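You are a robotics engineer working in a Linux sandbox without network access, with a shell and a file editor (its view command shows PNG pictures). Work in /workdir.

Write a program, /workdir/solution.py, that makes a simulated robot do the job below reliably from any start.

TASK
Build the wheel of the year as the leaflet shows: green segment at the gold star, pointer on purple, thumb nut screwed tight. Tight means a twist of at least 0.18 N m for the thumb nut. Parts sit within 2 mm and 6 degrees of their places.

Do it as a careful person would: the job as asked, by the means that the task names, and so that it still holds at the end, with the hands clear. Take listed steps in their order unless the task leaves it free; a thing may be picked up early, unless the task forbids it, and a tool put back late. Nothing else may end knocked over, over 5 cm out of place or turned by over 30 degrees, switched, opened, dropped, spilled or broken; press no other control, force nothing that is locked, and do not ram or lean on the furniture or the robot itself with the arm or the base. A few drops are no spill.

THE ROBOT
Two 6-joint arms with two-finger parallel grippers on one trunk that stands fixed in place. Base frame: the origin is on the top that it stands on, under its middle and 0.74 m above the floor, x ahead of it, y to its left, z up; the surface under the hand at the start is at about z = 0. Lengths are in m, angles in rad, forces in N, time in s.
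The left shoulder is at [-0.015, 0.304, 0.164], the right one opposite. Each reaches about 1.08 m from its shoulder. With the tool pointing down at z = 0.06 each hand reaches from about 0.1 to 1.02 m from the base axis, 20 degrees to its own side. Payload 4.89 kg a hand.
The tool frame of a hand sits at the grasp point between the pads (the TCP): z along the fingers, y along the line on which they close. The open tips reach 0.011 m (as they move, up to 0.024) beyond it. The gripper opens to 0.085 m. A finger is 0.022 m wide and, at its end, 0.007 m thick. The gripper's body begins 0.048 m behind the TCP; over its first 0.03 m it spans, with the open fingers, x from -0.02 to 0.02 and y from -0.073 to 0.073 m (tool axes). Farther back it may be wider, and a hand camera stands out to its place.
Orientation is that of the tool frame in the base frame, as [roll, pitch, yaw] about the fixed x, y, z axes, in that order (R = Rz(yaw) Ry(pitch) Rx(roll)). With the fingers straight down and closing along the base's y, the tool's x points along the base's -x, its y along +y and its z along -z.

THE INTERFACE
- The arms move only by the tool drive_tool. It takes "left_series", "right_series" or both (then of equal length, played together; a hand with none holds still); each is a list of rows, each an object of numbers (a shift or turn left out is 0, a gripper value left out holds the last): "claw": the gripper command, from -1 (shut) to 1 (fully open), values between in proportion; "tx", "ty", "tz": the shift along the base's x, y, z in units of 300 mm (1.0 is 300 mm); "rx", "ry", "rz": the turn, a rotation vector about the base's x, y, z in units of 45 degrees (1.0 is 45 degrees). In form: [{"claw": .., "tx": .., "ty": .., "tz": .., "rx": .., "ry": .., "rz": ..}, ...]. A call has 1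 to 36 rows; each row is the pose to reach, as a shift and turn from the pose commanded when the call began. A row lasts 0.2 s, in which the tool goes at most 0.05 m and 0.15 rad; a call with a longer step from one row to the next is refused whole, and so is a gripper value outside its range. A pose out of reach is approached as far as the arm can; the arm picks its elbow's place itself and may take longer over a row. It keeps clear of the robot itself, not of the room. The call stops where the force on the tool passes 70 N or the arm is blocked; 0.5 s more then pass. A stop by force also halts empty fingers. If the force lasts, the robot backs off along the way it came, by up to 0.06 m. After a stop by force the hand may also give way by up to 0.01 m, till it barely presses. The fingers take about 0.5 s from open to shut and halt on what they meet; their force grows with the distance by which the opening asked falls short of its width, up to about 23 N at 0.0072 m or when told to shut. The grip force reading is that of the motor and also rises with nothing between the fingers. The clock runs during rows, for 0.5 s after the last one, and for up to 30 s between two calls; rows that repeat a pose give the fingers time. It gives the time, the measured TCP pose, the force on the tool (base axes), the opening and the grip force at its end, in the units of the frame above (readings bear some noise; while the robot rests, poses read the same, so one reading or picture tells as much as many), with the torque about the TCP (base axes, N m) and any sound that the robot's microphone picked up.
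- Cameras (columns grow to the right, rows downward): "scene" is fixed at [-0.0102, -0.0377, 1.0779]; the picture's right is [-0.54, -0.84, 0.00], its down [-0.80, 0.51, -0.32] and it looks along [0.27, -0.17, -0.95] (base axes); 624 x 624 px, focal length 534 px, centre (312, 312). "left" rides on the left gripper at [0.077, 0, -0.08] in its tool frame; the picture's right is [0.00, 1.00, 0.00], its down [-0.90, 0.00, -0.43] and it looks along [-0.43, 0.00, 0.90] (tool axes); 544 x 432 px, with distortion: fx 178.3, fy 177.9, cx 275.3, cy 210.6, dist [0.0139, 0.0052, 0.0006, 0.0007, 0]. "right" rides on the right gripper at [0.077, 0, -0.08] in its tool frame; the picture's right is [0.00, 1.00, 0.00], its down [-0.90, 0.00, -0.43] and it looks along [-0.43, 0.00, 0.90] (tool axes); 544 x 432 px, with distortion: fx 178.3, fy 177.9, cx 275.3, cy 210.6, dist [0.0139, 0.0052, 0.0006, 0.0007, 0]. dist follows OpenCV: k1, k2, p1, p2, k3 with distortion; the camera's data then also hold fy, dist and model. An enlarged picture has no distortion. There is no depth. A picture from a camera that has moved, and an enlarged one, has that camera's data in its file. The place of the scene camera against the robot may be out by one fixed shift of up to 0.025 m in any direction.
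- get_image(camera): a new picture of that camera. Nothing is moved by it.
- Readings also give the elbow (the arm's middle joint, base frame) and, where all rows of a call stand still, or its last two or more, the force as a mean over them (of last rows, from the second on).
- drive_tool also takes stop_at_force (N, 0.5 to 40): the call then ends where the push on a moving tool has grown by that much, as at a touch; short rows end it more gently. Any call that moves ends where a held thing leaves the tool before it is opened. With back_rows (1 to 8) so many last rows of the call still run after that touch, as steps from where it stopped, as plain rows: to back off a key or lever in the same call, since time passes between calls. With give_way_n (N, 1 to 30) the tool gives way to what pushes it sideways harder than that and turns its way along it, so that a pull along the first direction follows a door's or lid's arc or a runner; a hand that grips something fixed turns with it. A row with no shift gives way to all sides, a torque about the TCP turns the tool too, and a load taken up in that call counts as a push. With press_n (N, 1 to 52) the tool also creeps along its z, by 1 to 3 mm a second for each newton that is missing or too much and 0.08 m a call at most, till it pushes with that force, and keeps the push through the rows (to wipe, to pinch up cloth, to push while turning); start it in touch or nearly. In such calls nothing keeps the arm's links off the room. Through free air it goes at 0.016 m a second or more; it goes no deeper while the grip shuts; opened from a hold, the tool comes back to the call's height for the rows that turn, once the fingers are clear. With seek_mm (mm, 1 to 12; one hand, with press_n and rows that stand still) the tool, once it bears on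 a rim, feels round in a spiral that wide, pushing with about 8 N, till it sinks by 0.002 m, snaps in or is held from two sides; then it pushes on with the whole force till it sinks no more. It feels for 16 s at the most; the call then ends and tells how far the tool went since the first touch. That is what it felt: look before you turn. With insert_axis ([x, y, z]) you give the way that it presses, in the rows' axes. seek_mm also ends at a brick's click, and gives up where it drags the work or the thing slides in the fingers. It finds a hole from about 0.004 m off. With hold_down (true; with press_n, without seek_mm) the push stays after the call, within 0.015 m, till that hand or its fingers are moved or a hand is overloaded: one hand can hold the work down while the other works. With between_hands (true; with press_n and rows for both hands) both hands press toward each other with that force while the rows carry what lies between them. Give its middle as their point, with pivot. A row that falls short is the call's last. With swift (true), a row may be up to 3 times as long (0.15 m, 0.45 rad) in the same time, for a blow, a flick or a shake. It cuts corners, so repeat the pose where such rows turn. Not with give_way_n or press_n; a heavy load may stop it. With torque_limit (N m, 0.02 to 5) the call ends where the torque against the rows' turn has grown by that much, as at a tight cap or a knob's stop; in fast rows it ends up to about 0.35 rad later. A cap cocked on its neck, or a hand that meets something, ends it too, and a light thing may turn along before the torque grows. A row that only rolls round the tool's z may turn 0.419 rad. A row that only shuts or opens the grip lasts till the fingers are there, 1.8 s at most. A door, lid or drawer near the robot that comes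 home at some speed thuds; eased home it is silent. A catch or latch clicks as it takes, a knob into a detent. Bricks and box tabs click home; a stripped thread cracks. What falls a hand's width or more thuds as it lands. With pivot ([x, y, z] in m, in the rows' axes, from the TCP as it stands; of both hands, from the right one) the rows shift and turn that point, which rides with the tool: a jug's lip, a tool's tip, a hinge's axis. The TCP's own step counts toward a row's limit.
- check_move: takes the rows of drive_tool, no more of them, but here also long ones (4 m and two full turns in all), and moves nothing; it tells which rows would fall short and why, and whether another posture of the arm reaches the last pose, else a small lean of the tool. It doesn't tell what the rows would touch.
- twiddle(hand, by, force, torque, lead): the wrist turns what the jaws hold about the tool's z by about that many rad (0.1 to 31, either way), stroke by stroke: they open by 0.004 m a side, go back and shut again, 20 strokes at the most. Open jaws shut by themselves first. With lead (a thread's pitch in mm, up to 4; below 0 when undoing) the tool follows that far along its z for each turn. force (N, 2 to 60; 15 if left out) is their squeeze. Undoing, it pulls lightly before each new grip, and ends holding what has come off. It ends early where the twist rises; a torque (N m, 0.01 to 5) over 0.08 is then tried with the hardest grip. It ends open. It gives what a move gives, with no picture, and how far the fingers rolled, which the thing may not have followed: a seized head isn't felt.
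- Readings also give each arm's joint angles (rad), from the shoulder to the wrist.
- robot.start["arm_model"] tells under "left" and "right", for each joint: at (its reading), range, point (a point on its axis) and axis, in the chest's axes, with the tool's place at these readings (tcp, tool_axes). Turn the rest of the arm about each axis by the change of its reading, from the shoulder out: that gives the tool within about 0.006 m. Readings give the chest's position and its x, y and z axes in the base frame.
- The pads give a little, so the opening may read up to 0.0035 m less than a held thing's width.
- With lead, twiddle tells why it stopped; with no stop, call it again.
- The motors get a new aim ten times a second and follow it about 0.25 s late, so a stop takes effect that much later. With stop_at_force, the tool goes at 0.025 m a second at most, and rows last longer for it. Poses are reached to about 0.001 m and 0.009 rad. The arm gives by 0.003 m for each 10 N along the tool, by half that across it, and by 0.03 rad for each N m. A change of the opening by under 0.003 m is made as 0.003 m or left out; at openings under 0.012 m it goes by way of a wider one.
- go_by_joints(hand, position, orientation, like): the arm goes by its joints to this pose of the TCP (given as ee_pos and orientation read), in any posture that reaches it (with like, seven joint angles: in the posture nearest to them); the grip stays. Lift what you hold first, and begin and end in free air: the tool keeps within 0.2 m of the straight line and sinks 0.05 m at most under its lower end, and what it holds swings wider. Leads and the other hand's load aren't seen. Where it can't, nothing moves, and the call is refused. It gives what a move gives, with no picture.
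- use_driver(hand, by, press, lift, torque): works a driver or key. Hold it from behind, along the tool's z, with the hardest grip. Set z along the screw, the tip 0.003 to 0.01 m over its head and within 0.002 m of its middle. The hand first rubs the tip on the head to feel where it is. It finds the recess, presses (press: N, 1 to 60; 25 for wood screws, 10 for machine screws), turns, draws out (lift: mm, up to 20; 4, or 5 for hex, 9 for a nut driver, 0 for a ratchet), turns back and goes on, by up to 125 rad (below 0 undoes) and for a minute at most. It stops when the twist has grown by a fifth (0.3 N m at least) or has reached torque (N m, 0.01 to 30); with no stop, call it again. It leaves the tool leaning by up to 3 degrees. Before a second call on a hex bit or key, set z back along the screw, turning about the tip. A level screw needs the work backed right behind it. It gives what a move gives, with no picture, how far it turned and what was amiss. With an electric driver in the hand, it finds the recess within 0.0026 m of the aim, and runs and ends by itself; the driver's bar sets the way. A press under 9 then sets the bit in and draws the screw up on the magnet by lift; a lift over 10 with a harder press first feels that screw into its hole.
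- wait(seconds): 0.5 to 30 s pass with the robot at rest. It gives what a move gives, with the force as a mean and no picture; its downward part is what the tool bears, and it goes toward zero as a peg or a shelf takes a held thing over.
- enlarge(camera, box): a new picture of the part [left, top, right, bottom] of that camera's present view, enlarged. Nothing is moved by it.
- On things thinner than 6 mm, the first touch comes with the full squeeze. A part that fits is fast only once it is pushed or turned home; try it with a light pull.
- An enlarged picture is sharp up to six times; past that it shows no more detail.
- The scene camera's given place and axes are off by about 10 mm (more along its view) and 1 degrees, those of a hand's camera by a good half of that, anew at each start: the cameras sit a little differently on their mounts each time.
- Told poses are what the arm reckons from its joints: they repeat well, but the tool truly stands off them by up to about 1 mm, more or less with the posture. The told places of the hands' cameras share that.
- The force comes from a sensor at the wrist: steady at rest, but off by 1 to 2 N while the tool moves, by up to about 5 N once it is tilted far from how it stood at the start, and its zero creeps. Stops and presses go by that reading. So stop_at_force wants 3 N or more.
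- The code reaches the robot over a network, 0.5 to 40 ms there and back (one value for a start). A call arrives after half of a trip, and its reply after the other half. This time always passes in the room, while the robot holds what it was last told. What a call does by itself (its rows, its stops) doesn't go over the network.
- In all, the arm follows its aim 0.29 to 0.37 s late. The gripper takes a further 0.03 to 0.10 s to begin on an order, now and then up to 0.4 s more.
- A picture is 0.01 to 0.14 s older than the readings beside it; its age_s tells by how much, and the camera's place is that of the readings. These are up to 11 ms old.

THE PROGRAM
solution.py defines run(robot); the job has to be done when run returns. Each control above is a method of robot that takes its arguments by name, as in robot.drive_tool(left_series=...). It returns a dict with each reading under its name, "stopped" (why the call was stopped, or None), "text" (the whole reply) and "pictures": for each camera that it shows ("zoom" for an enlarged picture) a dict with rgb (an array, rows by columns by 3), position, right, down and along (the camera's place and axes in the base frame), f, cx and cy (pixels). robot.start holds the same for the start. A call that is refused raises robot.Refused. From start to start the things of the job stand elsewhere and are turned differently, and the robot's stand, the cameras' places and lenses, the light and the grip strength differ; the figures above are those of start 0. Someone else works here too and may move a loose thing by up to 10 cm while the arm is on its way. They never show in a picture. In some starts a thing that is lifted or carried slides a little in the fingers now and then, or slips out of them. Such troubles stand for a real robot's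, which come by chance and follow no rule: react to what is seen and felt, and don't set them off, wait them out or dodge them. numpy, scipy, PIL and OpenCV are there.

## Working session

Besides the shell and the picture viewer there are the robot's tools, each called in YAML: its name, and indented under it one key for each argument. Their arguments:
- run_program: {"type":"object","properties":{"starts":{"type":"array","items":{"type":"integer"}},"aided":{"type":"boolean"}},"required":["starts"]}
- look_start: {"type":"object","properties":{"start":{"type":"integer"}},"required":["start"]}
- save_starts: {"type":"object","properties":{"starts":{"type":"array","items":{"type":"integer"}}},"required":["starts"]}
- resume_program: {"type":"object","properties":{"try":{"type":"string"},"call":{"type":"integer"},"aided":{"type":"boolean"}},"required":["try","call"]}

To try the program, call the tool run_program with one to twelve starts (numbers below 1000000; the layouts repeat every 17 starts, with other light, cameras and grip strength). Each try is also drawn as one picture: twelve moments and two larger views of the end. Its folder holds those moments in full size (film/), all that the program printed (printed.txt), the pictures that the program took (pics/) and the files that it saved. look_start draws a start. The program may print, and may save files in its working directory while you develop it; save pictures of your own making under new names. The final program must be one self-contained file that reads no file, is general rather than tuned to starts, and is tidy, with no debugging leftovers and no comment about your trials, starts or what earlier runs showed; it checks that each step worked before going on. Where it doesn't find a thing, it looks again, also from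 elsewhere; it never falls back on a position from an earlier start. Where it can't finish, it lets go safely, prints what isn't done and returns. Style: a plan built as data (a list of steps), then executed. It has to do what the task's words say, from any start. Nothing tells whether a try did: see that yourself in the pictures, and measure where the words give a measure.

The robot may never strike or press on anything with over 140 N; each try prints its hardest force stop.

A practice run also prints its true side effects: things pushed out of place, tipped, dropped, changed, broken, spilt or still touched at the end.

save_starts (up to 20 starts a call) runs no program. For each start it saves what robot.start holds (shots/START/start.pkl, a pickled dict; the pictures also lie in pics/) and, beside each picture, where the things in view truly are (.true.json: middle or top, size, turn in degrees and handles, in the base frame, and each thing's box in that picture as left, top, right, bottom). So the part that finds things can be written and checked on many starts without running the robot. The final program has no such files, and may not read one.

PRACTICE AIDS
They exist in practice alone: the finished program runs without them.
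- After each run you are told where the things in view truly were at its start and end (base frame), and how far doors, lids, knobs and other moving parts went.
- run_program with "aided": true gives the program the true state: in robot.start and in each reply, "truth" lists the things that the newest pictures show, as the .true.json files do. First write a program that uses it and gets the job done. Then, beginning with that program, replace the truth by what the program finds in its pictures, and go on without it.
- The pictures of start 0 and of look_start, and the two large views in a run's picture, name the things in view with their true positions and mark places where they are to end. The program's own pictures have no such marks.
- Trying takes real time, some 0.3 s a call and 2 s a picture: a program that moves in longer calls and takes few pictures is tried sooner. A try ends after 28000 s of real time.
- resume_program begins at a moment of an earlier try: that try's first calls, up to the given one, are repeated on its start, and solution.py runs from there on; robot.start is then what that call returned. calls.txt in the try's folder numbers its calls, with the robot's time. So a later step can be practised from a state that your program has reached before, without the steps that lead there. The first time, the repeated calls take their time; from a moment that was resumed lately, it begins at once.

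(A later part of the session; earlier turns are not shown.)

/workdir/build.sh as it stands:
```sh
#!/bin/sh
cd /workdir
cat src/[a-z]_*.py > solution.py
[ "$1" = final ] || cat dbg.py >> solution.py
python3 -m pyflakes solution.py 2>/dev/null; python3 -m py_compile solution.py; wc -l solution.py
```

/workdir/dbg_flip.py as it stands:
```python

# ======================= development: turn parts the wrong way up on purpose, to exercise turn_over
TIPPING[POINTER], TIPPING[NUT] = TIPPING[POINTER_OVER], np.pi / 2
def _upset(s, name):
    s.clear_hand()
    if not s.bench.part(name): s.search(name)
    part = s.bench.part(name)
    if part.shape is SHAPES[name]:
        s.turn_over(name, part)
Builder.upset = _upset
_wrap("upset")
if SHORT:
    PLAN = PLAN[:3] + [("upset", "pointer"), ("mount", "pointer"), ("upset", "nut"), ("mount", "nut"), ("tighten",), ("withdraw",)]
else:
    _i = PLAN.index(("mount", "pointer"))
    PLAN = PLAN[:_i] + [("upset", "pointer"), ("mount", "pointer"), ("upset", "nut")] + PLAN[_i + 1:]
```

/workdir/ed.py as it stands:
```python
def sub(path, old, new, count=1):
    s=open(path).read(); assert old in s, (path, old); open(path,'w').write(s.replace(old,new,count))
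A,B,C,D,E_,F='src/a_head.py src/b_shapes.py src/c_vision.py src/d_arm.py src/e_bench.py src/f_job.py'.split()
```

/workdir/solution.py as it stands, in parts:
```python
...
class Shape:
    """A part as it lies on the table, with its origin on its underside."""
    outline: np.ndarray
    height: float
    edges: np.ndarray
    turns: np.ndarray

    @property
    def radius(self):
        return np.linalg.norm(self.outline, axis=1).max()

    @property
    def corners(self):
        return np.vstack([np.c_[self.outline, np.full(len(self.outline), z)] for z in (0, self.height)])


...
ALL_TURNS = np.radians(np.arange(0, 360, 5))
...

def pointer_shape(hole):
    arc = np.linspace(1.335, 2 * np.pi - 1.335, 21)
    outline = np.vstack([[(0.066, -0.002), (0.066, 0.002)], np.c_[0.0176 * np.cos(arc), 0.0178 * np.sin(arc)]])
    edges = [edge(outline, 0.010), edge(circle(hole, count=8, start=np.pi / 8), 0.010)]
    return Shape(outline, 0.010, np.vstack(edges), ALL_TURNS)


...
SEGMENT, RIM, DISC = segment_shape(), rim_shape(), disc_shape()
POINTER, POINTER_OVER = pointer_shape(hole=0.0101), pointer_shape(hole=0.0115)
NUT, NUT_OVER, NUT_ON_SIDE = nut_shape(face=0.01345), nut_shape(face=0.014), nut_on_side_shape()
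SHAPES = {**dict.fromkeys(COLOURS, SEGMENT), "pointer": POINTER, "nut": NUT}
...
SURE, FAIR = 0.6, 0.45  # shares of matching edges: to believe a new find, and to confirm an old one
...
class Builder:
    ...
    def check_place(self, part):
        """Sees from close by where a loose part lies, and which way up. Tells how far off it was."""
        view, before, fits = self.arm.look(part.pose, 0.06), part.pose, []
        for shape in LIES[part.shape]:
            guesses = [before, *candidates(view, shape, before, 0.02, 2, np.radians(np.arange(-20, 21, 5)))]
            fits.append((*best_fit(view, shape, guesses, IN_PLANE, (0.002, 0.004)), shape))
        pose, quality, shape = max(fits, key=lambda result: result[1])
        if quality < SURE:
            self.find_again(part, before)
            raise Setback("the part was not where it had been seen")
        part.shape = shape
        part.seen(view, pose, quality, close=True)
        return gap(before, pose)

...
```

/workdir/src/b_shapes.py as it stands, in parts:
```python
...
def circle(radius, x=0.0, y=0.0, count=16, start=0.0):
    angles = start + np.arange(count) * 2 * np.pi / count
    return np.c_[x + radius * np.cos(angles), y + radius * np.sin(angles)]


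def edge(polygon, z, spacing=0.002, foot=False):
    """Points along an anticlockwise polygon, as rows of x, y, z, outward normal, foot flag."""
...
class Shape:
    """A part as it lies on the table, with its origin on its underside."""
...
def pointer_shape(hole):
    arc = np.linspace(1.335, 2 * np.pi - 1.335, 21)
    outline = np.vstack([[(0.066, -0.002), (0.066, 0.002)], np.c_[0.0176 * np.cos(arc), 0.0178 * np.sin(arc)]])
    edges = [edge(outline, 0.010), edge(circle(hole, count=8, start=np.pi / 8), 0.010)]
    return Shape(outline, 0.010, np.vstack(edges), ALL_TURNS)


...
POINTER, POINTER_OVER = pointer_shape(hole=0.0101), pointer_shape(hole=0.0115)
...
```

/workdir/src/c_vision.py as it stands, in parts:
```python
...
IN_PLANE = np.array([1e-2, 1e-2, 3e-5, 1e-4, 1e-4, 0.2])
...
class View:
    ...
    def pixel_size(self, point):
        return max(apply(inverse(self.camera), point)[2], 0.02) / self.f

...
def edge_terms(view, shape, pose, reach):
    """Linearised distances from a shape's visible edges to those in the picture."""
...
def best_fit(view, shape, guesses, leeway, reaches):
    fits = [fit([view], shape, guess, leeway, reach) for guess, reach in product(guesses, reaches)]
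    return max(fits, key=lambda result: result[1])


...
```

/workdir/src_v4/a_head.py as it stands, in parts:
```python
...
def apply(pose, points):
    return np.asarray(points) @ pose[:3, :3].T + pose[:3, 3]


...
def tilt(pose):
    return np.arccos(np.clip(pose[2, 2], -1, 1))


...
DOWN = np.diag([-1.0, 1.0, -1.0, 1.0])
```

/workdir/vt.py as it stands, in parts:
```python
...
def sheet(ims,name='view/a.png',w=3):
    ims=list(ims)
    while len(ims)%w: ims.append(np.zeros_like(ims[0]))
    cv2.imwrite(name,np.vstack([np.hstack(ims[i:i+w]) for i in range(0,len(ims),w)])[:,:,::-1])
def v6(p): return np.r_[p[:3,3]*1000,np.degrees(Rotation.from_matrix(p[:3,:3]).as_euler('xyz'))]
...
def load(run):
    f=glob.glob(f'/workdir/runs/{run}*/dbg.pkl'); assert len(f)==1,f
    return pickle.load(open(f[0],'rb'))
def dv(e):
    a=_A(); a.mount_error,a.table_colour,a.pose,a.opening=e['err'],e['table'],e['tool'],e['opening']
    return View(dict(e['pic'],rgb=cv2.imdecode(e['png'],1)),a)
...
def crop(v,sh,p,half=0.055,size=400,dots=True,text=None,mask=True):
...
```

View /workdir/runs/019_start17/film.png

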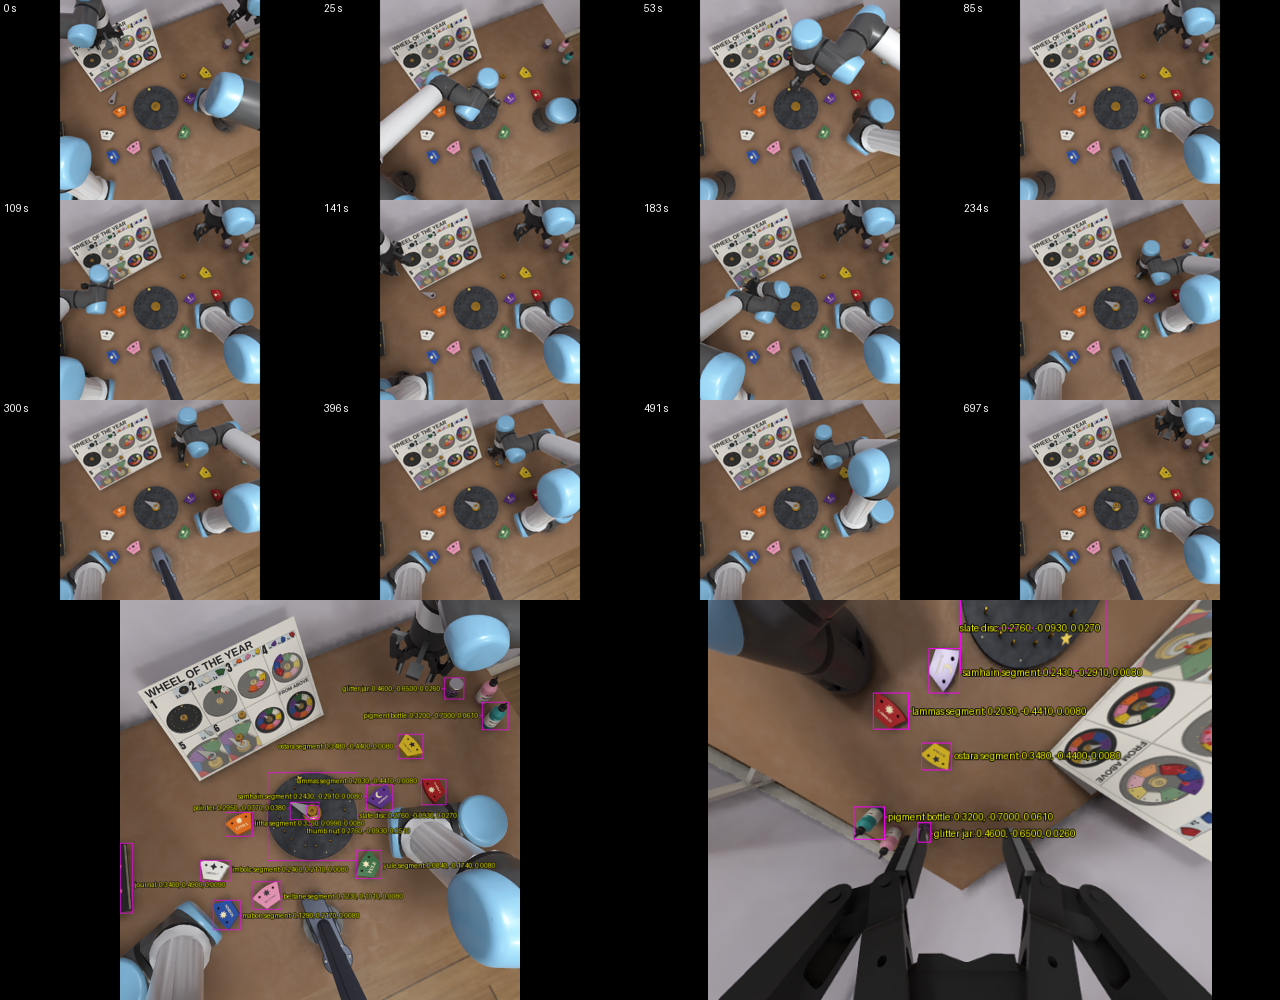

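```bash
cd /workdir && cat > t17.py <<'EOF'
from vt import *
L=load('019_start19')['log']
ims=[]
for i in (22,23,24,25,28,29,30,31,32,33,38,39):
    e=L[i]; v=dv(e)
    f=[x for x in e['fits'] if x[0]=='POINTER'][0]
    ims.append(crop(v,Shape(circle(0.0178),0.01,POINTER.edges,None),f[2],half=0.03,size=330,dots=False,mask=False,text=f"{i} tilt {e['truth']['pointer']['tilt']} "+' '.join(f'{x[3]:.2f}' for x in e['fits'])))
sheet(ims,w=4)
EOF
python3 t17.py
```

```text
(no output)
```

View /workdir/view/a.png

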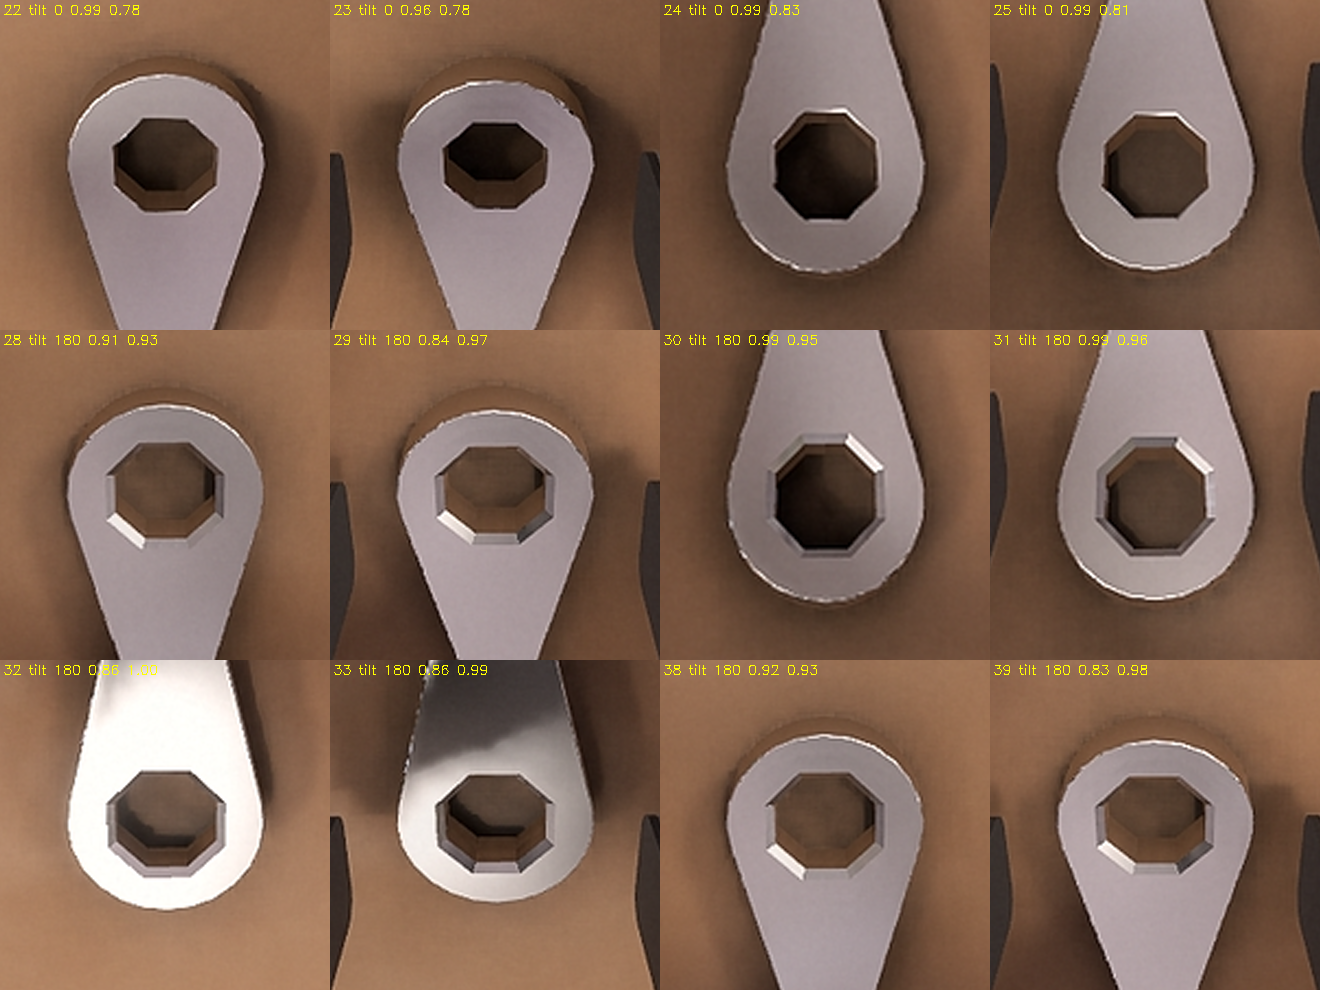

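```bash
cd /workdir && cat > t18.py <<'EOF'
from vt import *
import sys
rows=[]
CH=Shape(POINTER.outline,0.01,edge(circle(0.0115,count=8,start=np.pi/8),0.010),None)
for f in sorted(glob.glob('runs/01[3589]_*/dbg.pkl')):
    L=pickle.load(open(f,'rb'))['log']
    for i,e in enumerate(L):
        if e['tag']!='look' : continue
        fs=[x for x in e['fits'] if x[0]=='POINTER' and x[3]>0.6]
        if not fs or 'pointer' not in e['truth'] or e['opening']<0.04: continue
        t=e['truth']['pointer']; p=fs[-1][2]
        if p[2,3]>0.003 or np.linalg.norm(apply(p,(0.024,0,0))[:2]-t['centre'][:2])>0.01: continue
        v=dv(e); size=v.pixel_size(p[:3,3])
        if e['tool'][2,3]>0.25: continue
        out=[]
        for reach in (0.0006,0.0008):
            _,o,s=edge_terms(v,CH,p,reach)
            out+= [np.mean((abs(o)<tol)&(s>0.3)) for tol in (0.0004,0.0006)]
        rows.append((t['tilt'],round(size*1000,2),round(np.degrees(tilt(e['tool']@DOWN))),*np.round(out,2),f[5:17],i))
for r in sorted(rows): print(*r)
EOF
python3 t18.py > /tmp/o.txt; wc -l /tmp/o.txt; awk '$1<90' /tmp/o.txt | sort -k4 -n -r | head -12; echo;  awk '$1>90' /tmp/o.txt | sort -k4 -n | head -30
```

```text
0 /tmp/o.txt
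```

```bash
cd /workdir && cat > t19.py <<'EOF'
from vt import *
ims=[]
for run in ('019_start17','019_start22','019_start54'):
  L=load(run)['log']
  for i,e in enumerate(L):
    fs=[x for x in e['fits'] if x[0].startswith('NUT')]
    if len(fs)==3 and e['tool'][2,3]<0.1 and len(e['fits'])==3:
        t=e['truth']['thumb nut']
        print(run,i,'z%.0f'%(e['tool'][2,3]*1000),'lean',round(np.degrees(tilt(e['tool']@DOWN))),'tilt',t['tilt'],t['centre'],t['yaw'],' '.join(f'{x[3]:.2f}' for x in fs), v6(max(fs,key=lambda x:x[3])[2])[[0,1,5]])
        if e['tool'][2,3]<0.06 or max(x[3] for x in fs)<0.6:
            b=max(fs,key=lambda x:x[3]); sh=eval(b[0])
            ims.append(crop(dv(e),sh,b[2],half=0.028,size=260,mask=False,text=f"{i} tilt {t['tilt']} "+' '.join(f'{x[3]:.2f}' for x in fs)))
sheet(ims[:25],w=5)
EOF
python3 t19.py
```

```text
019_start17 39 z91 lean 0 tilt 0 [0.387, -0.317, 0.009] -50.0 1.00 0.68 0.38 [ 387.87 -316.89   -0.  ]
019_start17 40 z48 lean 0 tilt 0 [0.387, -0.317, 0.009] -50.0 1.00 0.70 0.40 [ 388.09 -316.58   -0.  ]
019_start17 41 z89 lean 57 tilt 0 [0.471, -0.321, 0.009] -99.0 1.00 0.48 0.38 [ 472.69 -321.23  -49.81]
019_start17 42 z46 lean 57 tilt 0 [0.471, -0.321, 0.009] -99.0 1.00 0.48 0.29 [ 472.57 -321.15  -49.81]
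019_start17 45 z91 lean 0 tilt 90 [0.47, -0.323, 0.014] 40.0 0.35 0.33 0.76 [ 471.22 -323.06  130.75]
019_start17 46 z60 lean 0 tilt 90 [0.47, -0.323, 0.014] 40.0 0.36 0.43 0.64 [ 470.92 -322.82  132.03]
019_start17 49 z91 lean 5 tilt 90 [0.442, -0.366, 0.014] -37.0 0.31 0.38 0.67 [ 442.63 -367.73   51.15]
019_start17 50 z61 lean 5 tilt 90 [0.442, -0.366, 0.014] -37.0 0.38 0.36 0.67 [ 442.15 -368.13   50.63]
019_start17 51 z90 lean 58 tilt 90 [0.472, -0.323, 0.014] -139.0 0.38 0.46 0.62 [ 474.44 -321.19  -47.99]
019_start17 52 z58 lean 57 tilt 90 [0.472, -0.323, 0.014] -139.0 0.39 0.38 0.62 [ 474.27 -321.06  -48.23]
019_start17 56 z91 lean 0 tilt 179 [0.471, -0.322, 0.013] 83.0 0.55 0.86 0.40 [ 471.6  -322.24    5.01]
019_start17 57 z48 lean 0 tilt 179 [0.471, -0.322, 0.013] 83.0 0.57 0.91 0.36 [ 471.85 -322.22    5.01]
019_start17 58 z89 lean 57 tilt 180 [0.471, -0.321, 0.009] 30.0 0.45 0.80 0.36 [ 472.49 -320.93  -49.89]
019_start17 59 z46 lean 57 tilt 180 [0.471, -0.321, 0.009] 30.0 0.43 0.79 0.31 [ 472.42 -321.01  -49.89]
019_start17 60 z91 lean 0 tilt 90 [0.473, -0.32, 0.014] -140.0 0.34 0.35 0.81 [ 473.9  -320.74  130.16]
019_start17 61 z61 lean 0 tilt 90 [0.473, -0.32, 0.014] -140.0 0.39 0.38 0.76 [ 473.23 -321.33  129.75]
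019_start17 62 z89 lean 57 tilt 90 [0.47, -0.322, 0.014] 40.0 0.48 0.48 0.62 [ 471.28 -321.81  -51.91]
019_start17 63 z58 lean 57 tilt 90 [0.47, -0.322, 0.014] 40.0 0.46 0.48 0.67 [ 471.73 -321.6   -50.9 ]
019_start17 66 z91 lean 0 tilt 0 [0.473, -0.321, 0.009] -140.0 1.00 0.73 0.38 [ 473.51 -321.15    5.02]
019_start17 67 z48 lean 0 tilt 0 [0.473, -0.321, 0.009] -140.0 0.97 0.65 0.24 [ 473.53 -321.36    5.02]
019_start22 45 z91 lean 0 tilt 0 [0.385, -0.413, 0.009] -157.0 1.00 0.62 0.38 [ 385.77 -413.41   -0.  ]
019_start22 46 z48 lean 0 tilt 0 [0.385, -0.413, 0.009] -157.0 1.00 0.61 0.26 [ 385.67 -413.27    5.  ]
019_start22 47 z89 lean 57 tilt 0 [0.461, 0.167, 0.009] -98.0 1.00 0.62 0.36 [461.41 168.77  65.05]
019_start22 48 z47 lean 57 tilt 0 [0.461, 0.167, 0.009] -98.0 1.00 0.66 0.38 [461.72 168.88  65.05]
019_start22 51 z91 lean 0 tilt 180 [0.453, 0.139, 0.009] -112.0 0.54 0.94 0.33 [452.5  139.45  -0.26]
019_start22 52 z47 lean 0 tilt 180 [0.453, 0.139, 0.009] -112.0 0.57 0.90 0.38 [452.25 139.63  -5.26]
019_start22 53 z89 lean 58 tilt 180 [0.462, 0.168, 0.009] -42.0 0.46 0.75 0.36 [462.49 169.58  59.94]
019_start22 54 z46 lean 57 tilt 180 [0.462, 0.168, 0.009] -42.0 0.48 0.79 0.33 [462.9  169.17  54.93]
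019_start22 55 z90 lean 0 tilt 90 [0.46, 0.168, 0.014] 155.0 0.48 0.41 0.81 [ 460.08  168.56 -116.63]
019_start22 56 z60 lean 0 tilt 90 [0.46, 0.168, 0.014] 155.0 0.37 0.36 0.79 [ 460.53  168.7  -115.39]
019_start22 59 z91 lean 0 tilt 0 [0.448, 0.138, 0.009] 116.0 1.00 0.70 0.29 [447.61 138.55  -1.27]
019_start22 60 z47 lean 0 tilt 0 [0.448, 0.138, 0.009] 116.0 0.94 0.72 0.36 [447.56 138.67  -1.27]
019_start54 53 z90 lean 0 tilt 0 [0.42, -0.262, 0.009] -60.0 0.98 0.76 0.40 [ 419.48 -260.33   -0.  ]
019_start54 54 z48 lean 0 tilt 0 [0.42, -0.262, 0.009] -60.0 0.99 0.75 0.38 [ 419.32 -260.35   -5.  ]
019_start54 55 z89 lean 57 tilt 0 [0.464, 0.284, 0.009] -5.0 1.00 0.54 0.33 [466.01 284.77  50.01]
019_start54 56 z46 lean 57 tilt 0 [0.464, 0.284, 0.009] -5.0 1.00 0.48 0.43 [465.95 284.45  50.01]
019_start54 59 z93 lean 7 tilt 90 [0.463, 0.284, 0.014] 140.0 0.34 0.42 0.60 [465.2  282.54  49.84]
019_start54 62 z90 lean 11 tilt 90 [0.463, 0.284, 0.014] 140.0 0.30 0.32 0.69 [466.4  282.26  46.69]
019_start54 63 z60 lean 11 tilt 90 [0.463, 0.284, 0.014] 140.0 0.33 0.46 0.71 [466.53 282.64  52.04]
019_start54 64 z89 lean 57 tilt 90 [0.461, 0.285, 0.014] 139.0 0.54 0.34 0.57 [463.96 283.38  45.66]
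019_start54 67 z89 lean 9 tilt 90 [0.461, 0.285, 0.014] 139.0 0.33 0.38 0.74 [464.37 283.74  49.57]
019_start54 68 z60 lean 10 tilt 90 [0.461, 0.285, 0.014] 139.0 0.33 0.36 0.86 [464.09 283.76  48.37]
019_start54 69 z89 lean 57 tilt 90 [0.461, 0.285, 0.014] 140.0 0.43 0.39 0.74 [464.06 283.85  46.03]
019_start54 70 z59 lean 57 tilt 90 [0.461, 0.285, 0.014] 140.0 0.45 0.45 0.74 [463.97 283.23  47.85]
019_start54 73 z91 lean 0 tilt 0 [0.463, 0.285, 0.009] -7.0 0.99 0.64 0.48 [463.62 284.62   4.47]
019_start54 74 z48 lean 0 tilt 0 [0.463, 0.285, 0.009] -7.0 0.97 0.67 0.31 [463.49 284.56   4.47]
019_start54 77 z91 lean 0 tilt 0 [0.436, 0.225, 0.009] -23.0 1.00 0.62 0.29 [436.91 224.35  -0.01]
019_start54 78 z48 lean 0 tilt 0 [0.436, 0.225, 0.009] -23.0 0.94 0.64 0.43 [436.94 224.09  -0.01]
```

View /workdir/view/a.png

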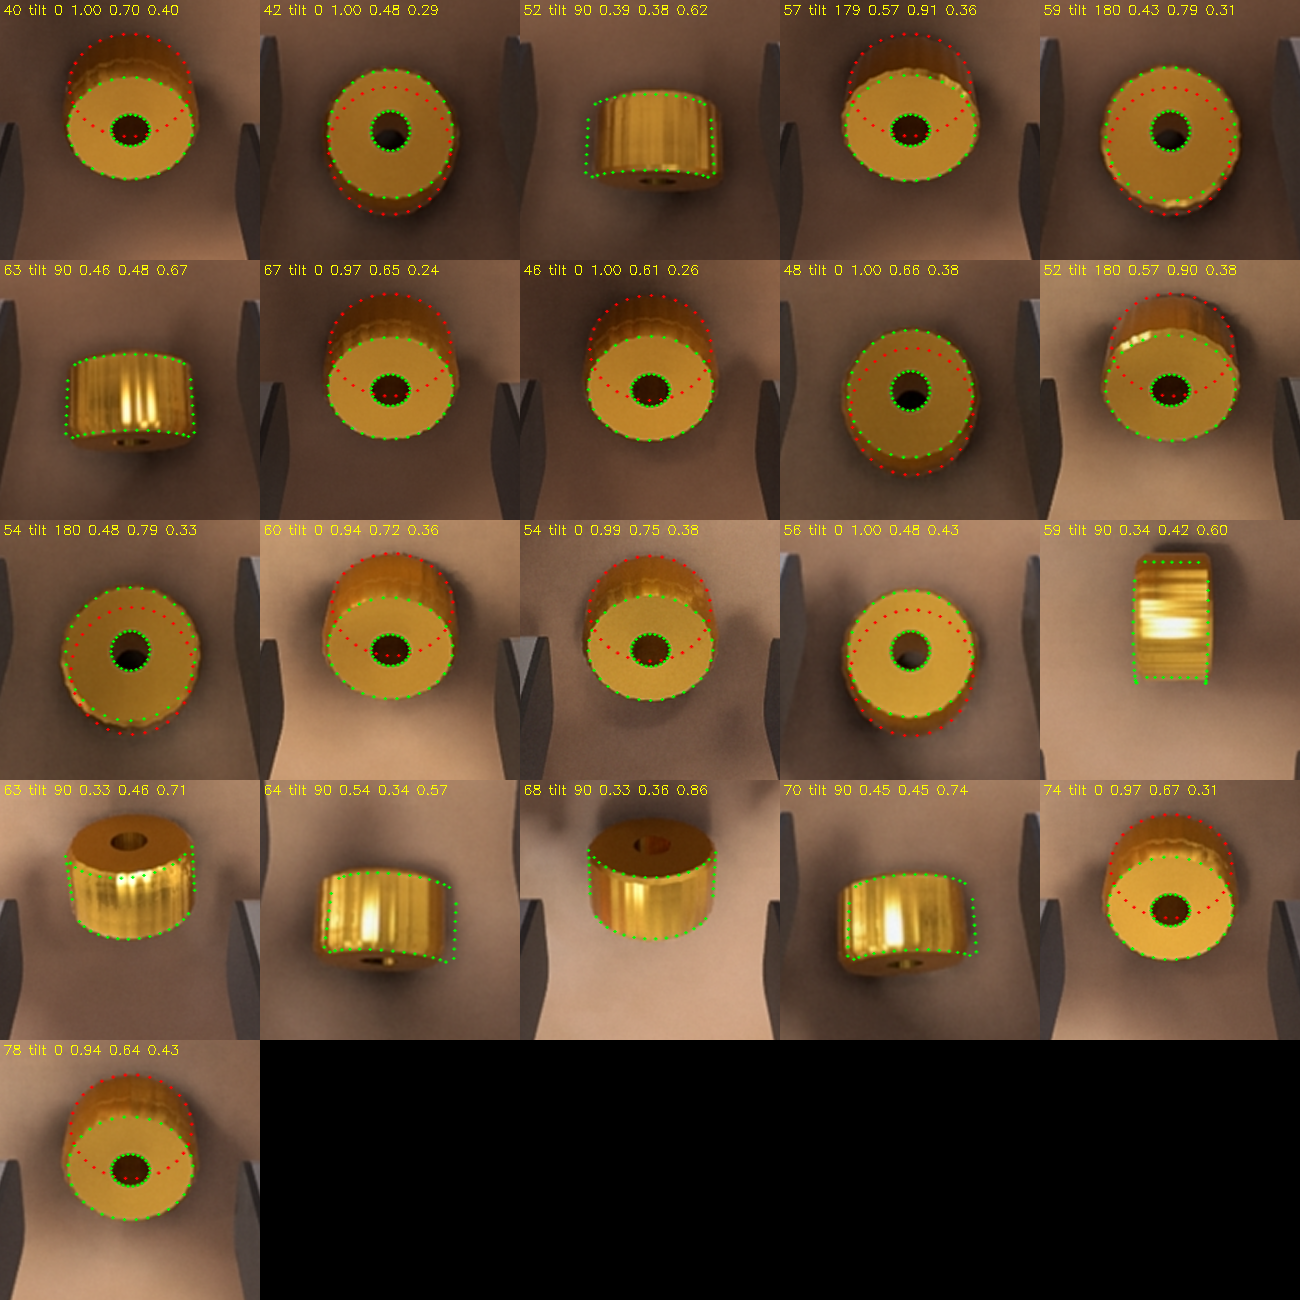

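```bash
cd /workdir && sed -i "s/if e\['tag'\]!='look' : continue/if e['tag'] not in ('check_place','look_round'): continue/" t18.py && python3 t18.py > /tmp/o.txt; wc -l /tmp/o.txt; awk '$1<90' /tmp/o.txt | sort -k4 -n -r | head -12; echo;  awk '$1>90' /tmp/o.txt | sort -k4 -n | head -30
```

```text
136 /tmp/o.txt
0 0.47 57 0.34 0.38 0.34 0.38 019_start22/ 24
0 0.38 0 0.31 0.34 0.34 0.38 019_start22/ 41
0 0.35 0 0.31 0.31 0.31 0.34 013_start33/ 68
0 0.35 0 0.31 0.31 0.28 0.34 018_start67/ 68
0 0.38 0 0.28 0.28 0.25 0.28 015_start47/ 67
0 0.36 0 0.28 0.34 0.28 0.34 015_start38/ 61
0 0.32 0 0.28 0.31 0.25 0.31 015_start38/ 60
0 0.5 57 0.25 0.34 0.25 0.34 019_start19/ 24
0 0.44 15 0.25 0.31 0.22 0.28 019_start17/ 22
0 0.41 0 0.25 0.31 0.25 0.31 015_start44/ 64
0 0.35 0 0.25 0.31 0.28 0.41 013_start32/ 73
0 0.34 0 0.25 0.28 0.22 0.22 013_start28/ 71

180 0.96 0 0.03 0.28 0.03 0.28 018_start54/ 67
180 0.9 0 0.12 0.16 0.12 0.16 019_start54/ 33
180 0.85 0 0.31 0.38 0.31 0.38 019_start54/ 27
180 0.47 42 0.34 0.72 0.34 0.72 019_start17/ 28
180 0.73 0 0.41 0.41 0.41 0.41 018_start54/ 71
180 0.36 0 0.5 0.75 0.5 0.75 018_start54/ 72
180 0.5 57 0.5 0.62 0.5 0.62 019_start54/ 38
180 0.47 57 0.53 0.81 0.53 0.81 019_start22/ 36
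180 0.5 57 0.53 0.78 0.53 0.78 019_start19/ 36
180 0.36 0 0.56 0.97 0.56 0.97 018_start54/ 73
180 0.39 0 0.56 0.62 0.56 0.62 019_start22/ 28
180 0.42 0 0.56 0.81 0.56 0.81 019_start54/ 30
180 0.48 57 0.56 0.72 0.56 0.72 019_start17/ 30
180 0.5 57 0.56 0.91 0.53 0.91 019_start17/ 31
180 0.42 0 0.59 1.0 0.62 1.0 019_start19/ 53
180 0.47 57 0.59 0.81 0.59 0.81 019_start22/ 30
180 0.48 58 0.59 0.84 0.56 0.84 019_start54/ 39
180 0.49 57 0.59 0.94 0.59 0.91 019_start19/ 30
180 0.5 57 0.59 0.84 0.59 0.84 019_start19/ 42
180 0.5 57 0.59 0.94 0.59 0.91 019_start19/ 48
180 0.89 0 0.59 0.69 0.59 0.69 019_start19/ 27
180 0.47 57 0.62 0.81 0.62 0.81 019_start22/ 37
180 0.47 57 0.62 1.0 0.78 1.0 019_start19/ 49
180 0.49 57 0.62 0.91 0.62 0.91 019_start19/ 54
180 0.42 0 0.66 0.88 0.66 0.88 019_start19/ 38
180 0.42 0 0.66 0.88 0.66 0.88 019_start19/ 40
180 0.42 0 0.66 0.88 0.69 0.88 019_start19/ 28
180 0.42 0 0.66 0.91 0.66 0.91 019_start19/ 52
180 0.47 57 0.66 0.81 0.66 0.81 019_start22/ 31
180 0.49 42 0.66 0.78 0.66 0.78 019_start17/ 29
```

```bash
cd /workdir && cat > t20.py <<'EOF'
from vt import *
import sys
data=[]
for f in sorted(glob.glob('runs/01[3589]_*/dbg.pkl')):
    L=pickle.load(open(f,'rb'))['log']
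    for i,e in enumerate(L):
        if e['tag']!='check_place': continue
        fs=[x for x in e['fits'] if x[0]=='POINTER' and x[3]>0.6]
        if not fs or 'pointer' not in e['truth'] or e['opening']<0.04: continue
        t=e['truth']['pointer']; p=fs[-1][2]
        if p[2,3]>0.003 or np.linalg.norm(apply(p,(0.024,0,0))[:2]-t['centre'][:2])>0.01: continue
        data.append((dv(e),p,t['tilt']>90,e['tool'][2,3]<0.06,f[5:17],i))
print(len(data),sum(d[2] for d in data))
def mk2(hole,sp):
    sh=pointer_shape(hole)
    return Shape(sh.outline,0.01,np.vstack([edge(sh.outline,0.01),edge(circle(hole,count=8,start=np.pi/8),0.01,sp)]),None)
q0=np.array([best_fit(d[0],POINTER,[d[1]],IN_PLANE,(0.002,0.004))[1] for d in data])
fl=np.array([d[2] for d in data]); near=np.array([d[3] for d in data])
for hole in (0.0115,0.0117,0.0119,0.0121):
  for sp in (0.002,0.001):
    sh=mk2(hole,sp)
    q=np.array([best_fit(d[0],sh,[d[1]],IN_PLANE,(0.002,0.004))[1] for d in data]); dq=q-q0
    print(hole,sp,'near: up max',np.sort(dq[~fl&near])[-3:],'flip min',np.sort(dq[fl&near])[:3],'| far: up',np.sort(dq[~fl&~near])[-3:],'flip',np.sort(dq[fl&~near])[:3], 'q', q[fl].min().round(2), q[~fl].max().round(2))
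EOF
python3 t20.py
```

```text
127 55
0.0115 0.002 near: up max [-0.1 -0.1 -0.1] flip min [-0.05 -0.03 -0.03] | far: up [-0.16 -0.15 -0.14] flip [-0.14 -0.07 -0.07] q 0.67 0.84
0.0115 0.001 near: up max [-0.23 -0.22 -0.22] flip min [-0.05 -0.05 -0.05] | far: up [-0.28 -0.28 -0.27] flip [-0.16 -0.14 -0.14] q 0.67 0.71
0.0117 0.002 near: up max [-0.13 -0.13 -0.11] flip min [-0.04 -0.02 -0.02] | far: up [-0.17 -0.16 -0.14] flip [-0.11 -0.07 -0.04] q 0.75 0.81
0.0117 0.001 near: up max [-0.27 -0.26 -0.23] flip min [-0.08 -0.07 -0.06] | far: up [-0.29 -0.29 -0.28] flip [-0.11 -0.08 -0.08] q 0.77 0.68
0.0119 0.002 near: up max [-0.17 -0.16 -0.16] flip min [-0.12 -0.1  -0.1 ] | far: up [-0.22 -0.22 -0.22] flip [-0.12 -0.1  -0.09] q 0.66 0.76
0.0119 0.001 near: up max [-0.28 -0.25 -0.24] flip min [-0.15 -0.15 -0.15] | far: up [-0.34 -0.31 -0.28] flip [-0.18 -0.17 -0.17] q 0.68 0.67
0.0121 0.002 near: up max [-0.17 -0.17 -0.14] flip min [-0.15 -0.14 -0.14] | far: up [-0.22 -0.22 -0.22] flip [-0.16 -0.15 -0.15] q 0.66 0.74
0.0121 0.001 near: up max [-0.3  -0.29 -0.21] flip min [-0.21 -0.21 -0.2 ] | far: up [-0.35 -0.35 -0.31] flip [-0.25 -0.24 -0.23] q 0.6 0.64
```

```bash
cd /workdir && cat > /tmp/e.py <<'EOF'
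from ed import *
sub(B,'''    turns: np.ndarray

    @property
    def radius''','''    turns: np.ndarray
    credit: float = 0.0  # counts in its favour against a rival shape whose edges it shows as well

    @property
    def radius''')
sub(B,'''def pointer_shape(hole):
''','''def pointer_shape(hole, spacing=0.002, credit=0.0):
''')
sub(B,'''edge(circle(hole, count=8, start=np.pi / 8), 0.010)]
    return Shape(outline, 0.010, np.vstack(edges), ALL_TURNS)''','''edge(circle(hole, count=8, start=np.pi / 8), 0.010, spacing)]
    return Shape(outline, 0.010, np.vstack(edges), ALL_TURNS, credit)''')
sub(B,'''POINTER, POINTER_OVER = pointer_shape(hole=0.0101), pointer_shape(hole=0.0115)
''','''# Turned over, the pointer shows a chamfer round its hole, and the nut a wider face.
POINTER, POINTER_OVER = pointer_shape(hole=0.0101), pointer_shape(hole=0.0117, spacing=0.001, credit=0.17)
''')
sub(F,'''        pose, quality, shape = max(fits, key=lambda result: result[1])
        if quality < SURE:
            self.find_again''','''        pose, quality, shape = max(fits, key=lambda result: result[1] + result[2].credit)
        if quality < SURE:
            self.find_again''')
EOF
cp /tmp/e.py e_tmp.py && python3 e_tmp.py && rm e_tmp.py && ./build.sh && echo "SHORT = False" >> solution.py && cat dbg_flip.py >> solution.py && python3 -m py_compile solution.py; grep -n "check_place POINTER" runs/019_start54/log.txt | cut -c1-130 | sed -n 9,60p
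```

```text
1338 solution.py
68: 150.6   fit#28 check_place POINTER q=0.85 [435.9, 253.2, 0.0, 0.0, 0.0, 50.0] d [-0.1, -0.0, 0.0, 0.0, 0.0, 0.1]
69: 150.6   fit#28 check_place POINTER_OVER q=0.97 [435.9, 253.2, 0.0, 0.0, 0.0, 50.0] d [-0.1, -0.1, 0.0, 0.0, 0.0, 0.1]
71: 152.0   fit#29 check_place POINTER q=0.80 [436.5, 253.5, 0.0, 0.0, 0.0, 50.0] d [0.6, -0.2, 0.0, 0.0, 0.0, -0.0]
72: 152.0   fit#29 check_place POINTER_OVER q=0.97 [436.4, 253.4, 0.0, 0.0, 0.0, 50.0] d [0.5, -0.2, 0.0, 0.0, -0.0, -0.1]
79: 158.8   fit#30 check_place POINTER q=0.83 [435.6, 253.0, 0.0, 0.0, -0.0, 50.0] d [-0.8, 0.4, 0.0, -0.0, -0.0, 0.0]
80: 158.8   fit#30 check_place POINTER_OVER q=0.88 [435.8, 253.3, 0.0, 0.0, -0.0, 49.9] d [-0.4, 0.4, 0.0, 0.0, -0.0, -0.0]
82: 160.3   fit#31 check_place POINTER q=0.77 [435.6, 253.1, 0.0, 0.0, -0.0, 49.9] d [-0.2, -0.0, 0.0, 0.0, -0.0, -0.0]
83: 160.3   fit#31 check_place POINTER_OVER q=0.91 [435.7, 253.2, 0.0, 0.0, -0.0, 49.9] d [-0.1, -0.0, 0.0, 0.0, 0.0, -0.0]
100: 182.6   fit#34 check_place POINTER q=0.83 [435.7, 251.7, 0.0, 0.0, -0.0, 51.6] d [-0.5, 0.5, 0.0, 0.0, -0.0, -0.1]
101: 182.6   fit#34 check_place POINTER_OVER q=0.91 [435.8, 251.8, 0.0, 0.0, -0.0, 51.6] d [-0.4, 0.5, 0.0, 0.0, -0.0, -0.1]
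103: 184.1   fit#35 check_place POINTER q=0.83 [435.7, 251.8, 0.0, 0.0, -0.0, 51.6] d [-0.1, 0.0, 0.0, -0.0, -0.0, -0.0]
104: 184.1   fit#35 check_place POINTER_OVER q=0.92 [435.8, 252.0, 0.0, 0.0, 0.0, 51.6] d [0.2, 0.0, 0.0, 0.0, 0.0, 0.0]
111: 190.8   fit#36 check_place POINTER q=0.83 [436.0, 252.1, 0.0, 0.0, 0.0, 51.6] d [0.2, -0.0, -0.0, 0.0, 0.0, -0.0]
112: 190.8   fit#36 check_place POINTER_OVER q=1.00 [436.0, 252.0, 0.0, 0.0, 0.0, 51.7] d [0.1, -0.1, 0.0, 0.0, -0.0, 0.1]
114: 192.3   fit#37 check_place POINTER q=0.82 [436.4, 252.2, 0.0, 0.0, 0.0, 51.6] d [0.4, -0.2, 0.0, 0.0, 0.0, -0.0]
115: 192.3   fit#37 check_place POINTER_OVER q=0.99 [436.3, 252.1, 0.0, 0.0, 0.0, 51.6] d [0.3, -0.2, 0.0, 0.0, -0.0, -0.0]
125: 208.0   fit#38 check_place POINTER q=0.88 [462.2, 285.9, 0.0, 0.0, -0.0, 50.4] d [0.3, -1.4, 0.0, 0.0, -0.0, 0.4]
126: 208.0   fit#38 check_place POINTER_OVER q=0.72 [462.7, 286.0, 0.0, -0.0, -0.0, 50.7] d [0.7, -1.7, 0.0, -0.0, -0.0, 0.7]
128: 209.4   fit#39 check_place POINTER q=0.83 [462.3, 285.9, 0.0, 0.0, -0.0, 50.3] d [0.1, -0.1, 0.0, 0.0, -0.0, -0.1]
129: 209.4   fit#39 check_place POINTER_OVER q=0.92 [462.5, 285.9, 0.0, 0.0, -0.0, 50.4] d [0.2, -0.2, 0.0, 0.0, -0.0, -0.0]
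147: 242.0   fit#42 check_place POINTER q=0.99 [435.2, 253.7, -0.0, 0.0, 0.0, 49.9] d [0.3, -0.0, -0.0, 0.0, 0.0, 0.2]
148: 242.0   fit#42 check_place POINTER_OVER q=0.75 [435.2, 253.7, -0.0, 0.0, 0.0, 49.9] d [0.3, 0.0, -0.0, 0.0, 0.0, 0.1]
150: 243.5   fit#43 check_place POINTER q=1.00 [435.4, 253.9, 0.0, 0.0, 0.0, 49.8] d [0.3, -0.0, 0.0, 0.0, 0.0, -0.1]
151: 243.5   fit#43 check_place POINTER_OVER q=0.77 [435.4, 253.9, 0.0, 0.0, 0.0, 49.8] d [0.3, -0.0, 0.0, 0.0, 0.0, -0.1]
170: 270.2   fit#46 check_place POINTER q=0.80 [272.5, 54.8, 39.2, -3.1, 14.2, 36.0] d [0.2, -0.2, 0.0, 0.0, 0.0, -0.2]
171: 270.2   fit#46 check_place POINTER_OVER q=0.70 [272.2, 54.9, 39.3, -3.2, 14.2, 35.7] d [-0.0, 0.0, 0.0, 0.0, 0.0, -0.4]
173: 271.7   fit#47 check_place POINTER q=0.93 [272.7, 55.0, 39.2, -3.2, 14.2, 35.8] d [0.3, 0.0, 0.0, 0.0, 0.0, -0.2]
174: 271.7   fit#47 check_place POINTER_OVER q=0.72 [272.5, 55.0, 39.2, -3.2, 14.2, 35.6] d [0.1, 0.2, 0.0, 0.0, 0.0, -0.3]
186: 292.0   fit#48 check_place POINTER q=1.00 [450.2, 93.7, 0.0, -0.0, -0.0, 36.6] d [-0.6, -1.5, 0.0, -0.0, -0.0, 0.7]
187: 292.0   fit#48 check_place POINTER_OVER q=0.79 [450.1, 93.6, 0.0, -0.0, -0.0, 36.6] d [-0.8, -1.5, 0.0, -0.0, -0.0, 0.7]
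189: 293.4   fit#49 check_place POINTER q=0.98 [450.4, 93.7, 0.0, -0.0, 0.0, 36.6] d [0.1, -0.1, 0.0, 0.0, 0.0, -0.0]
190: 293.4   fit#49 check_place POINTER_OVER q=0.76 [450.2, 93.6, 0.0, -0.0, -0.0, 36.5] d [-0.0, -0.0, 0.0, -0.0, -0.0, -0.1]
```

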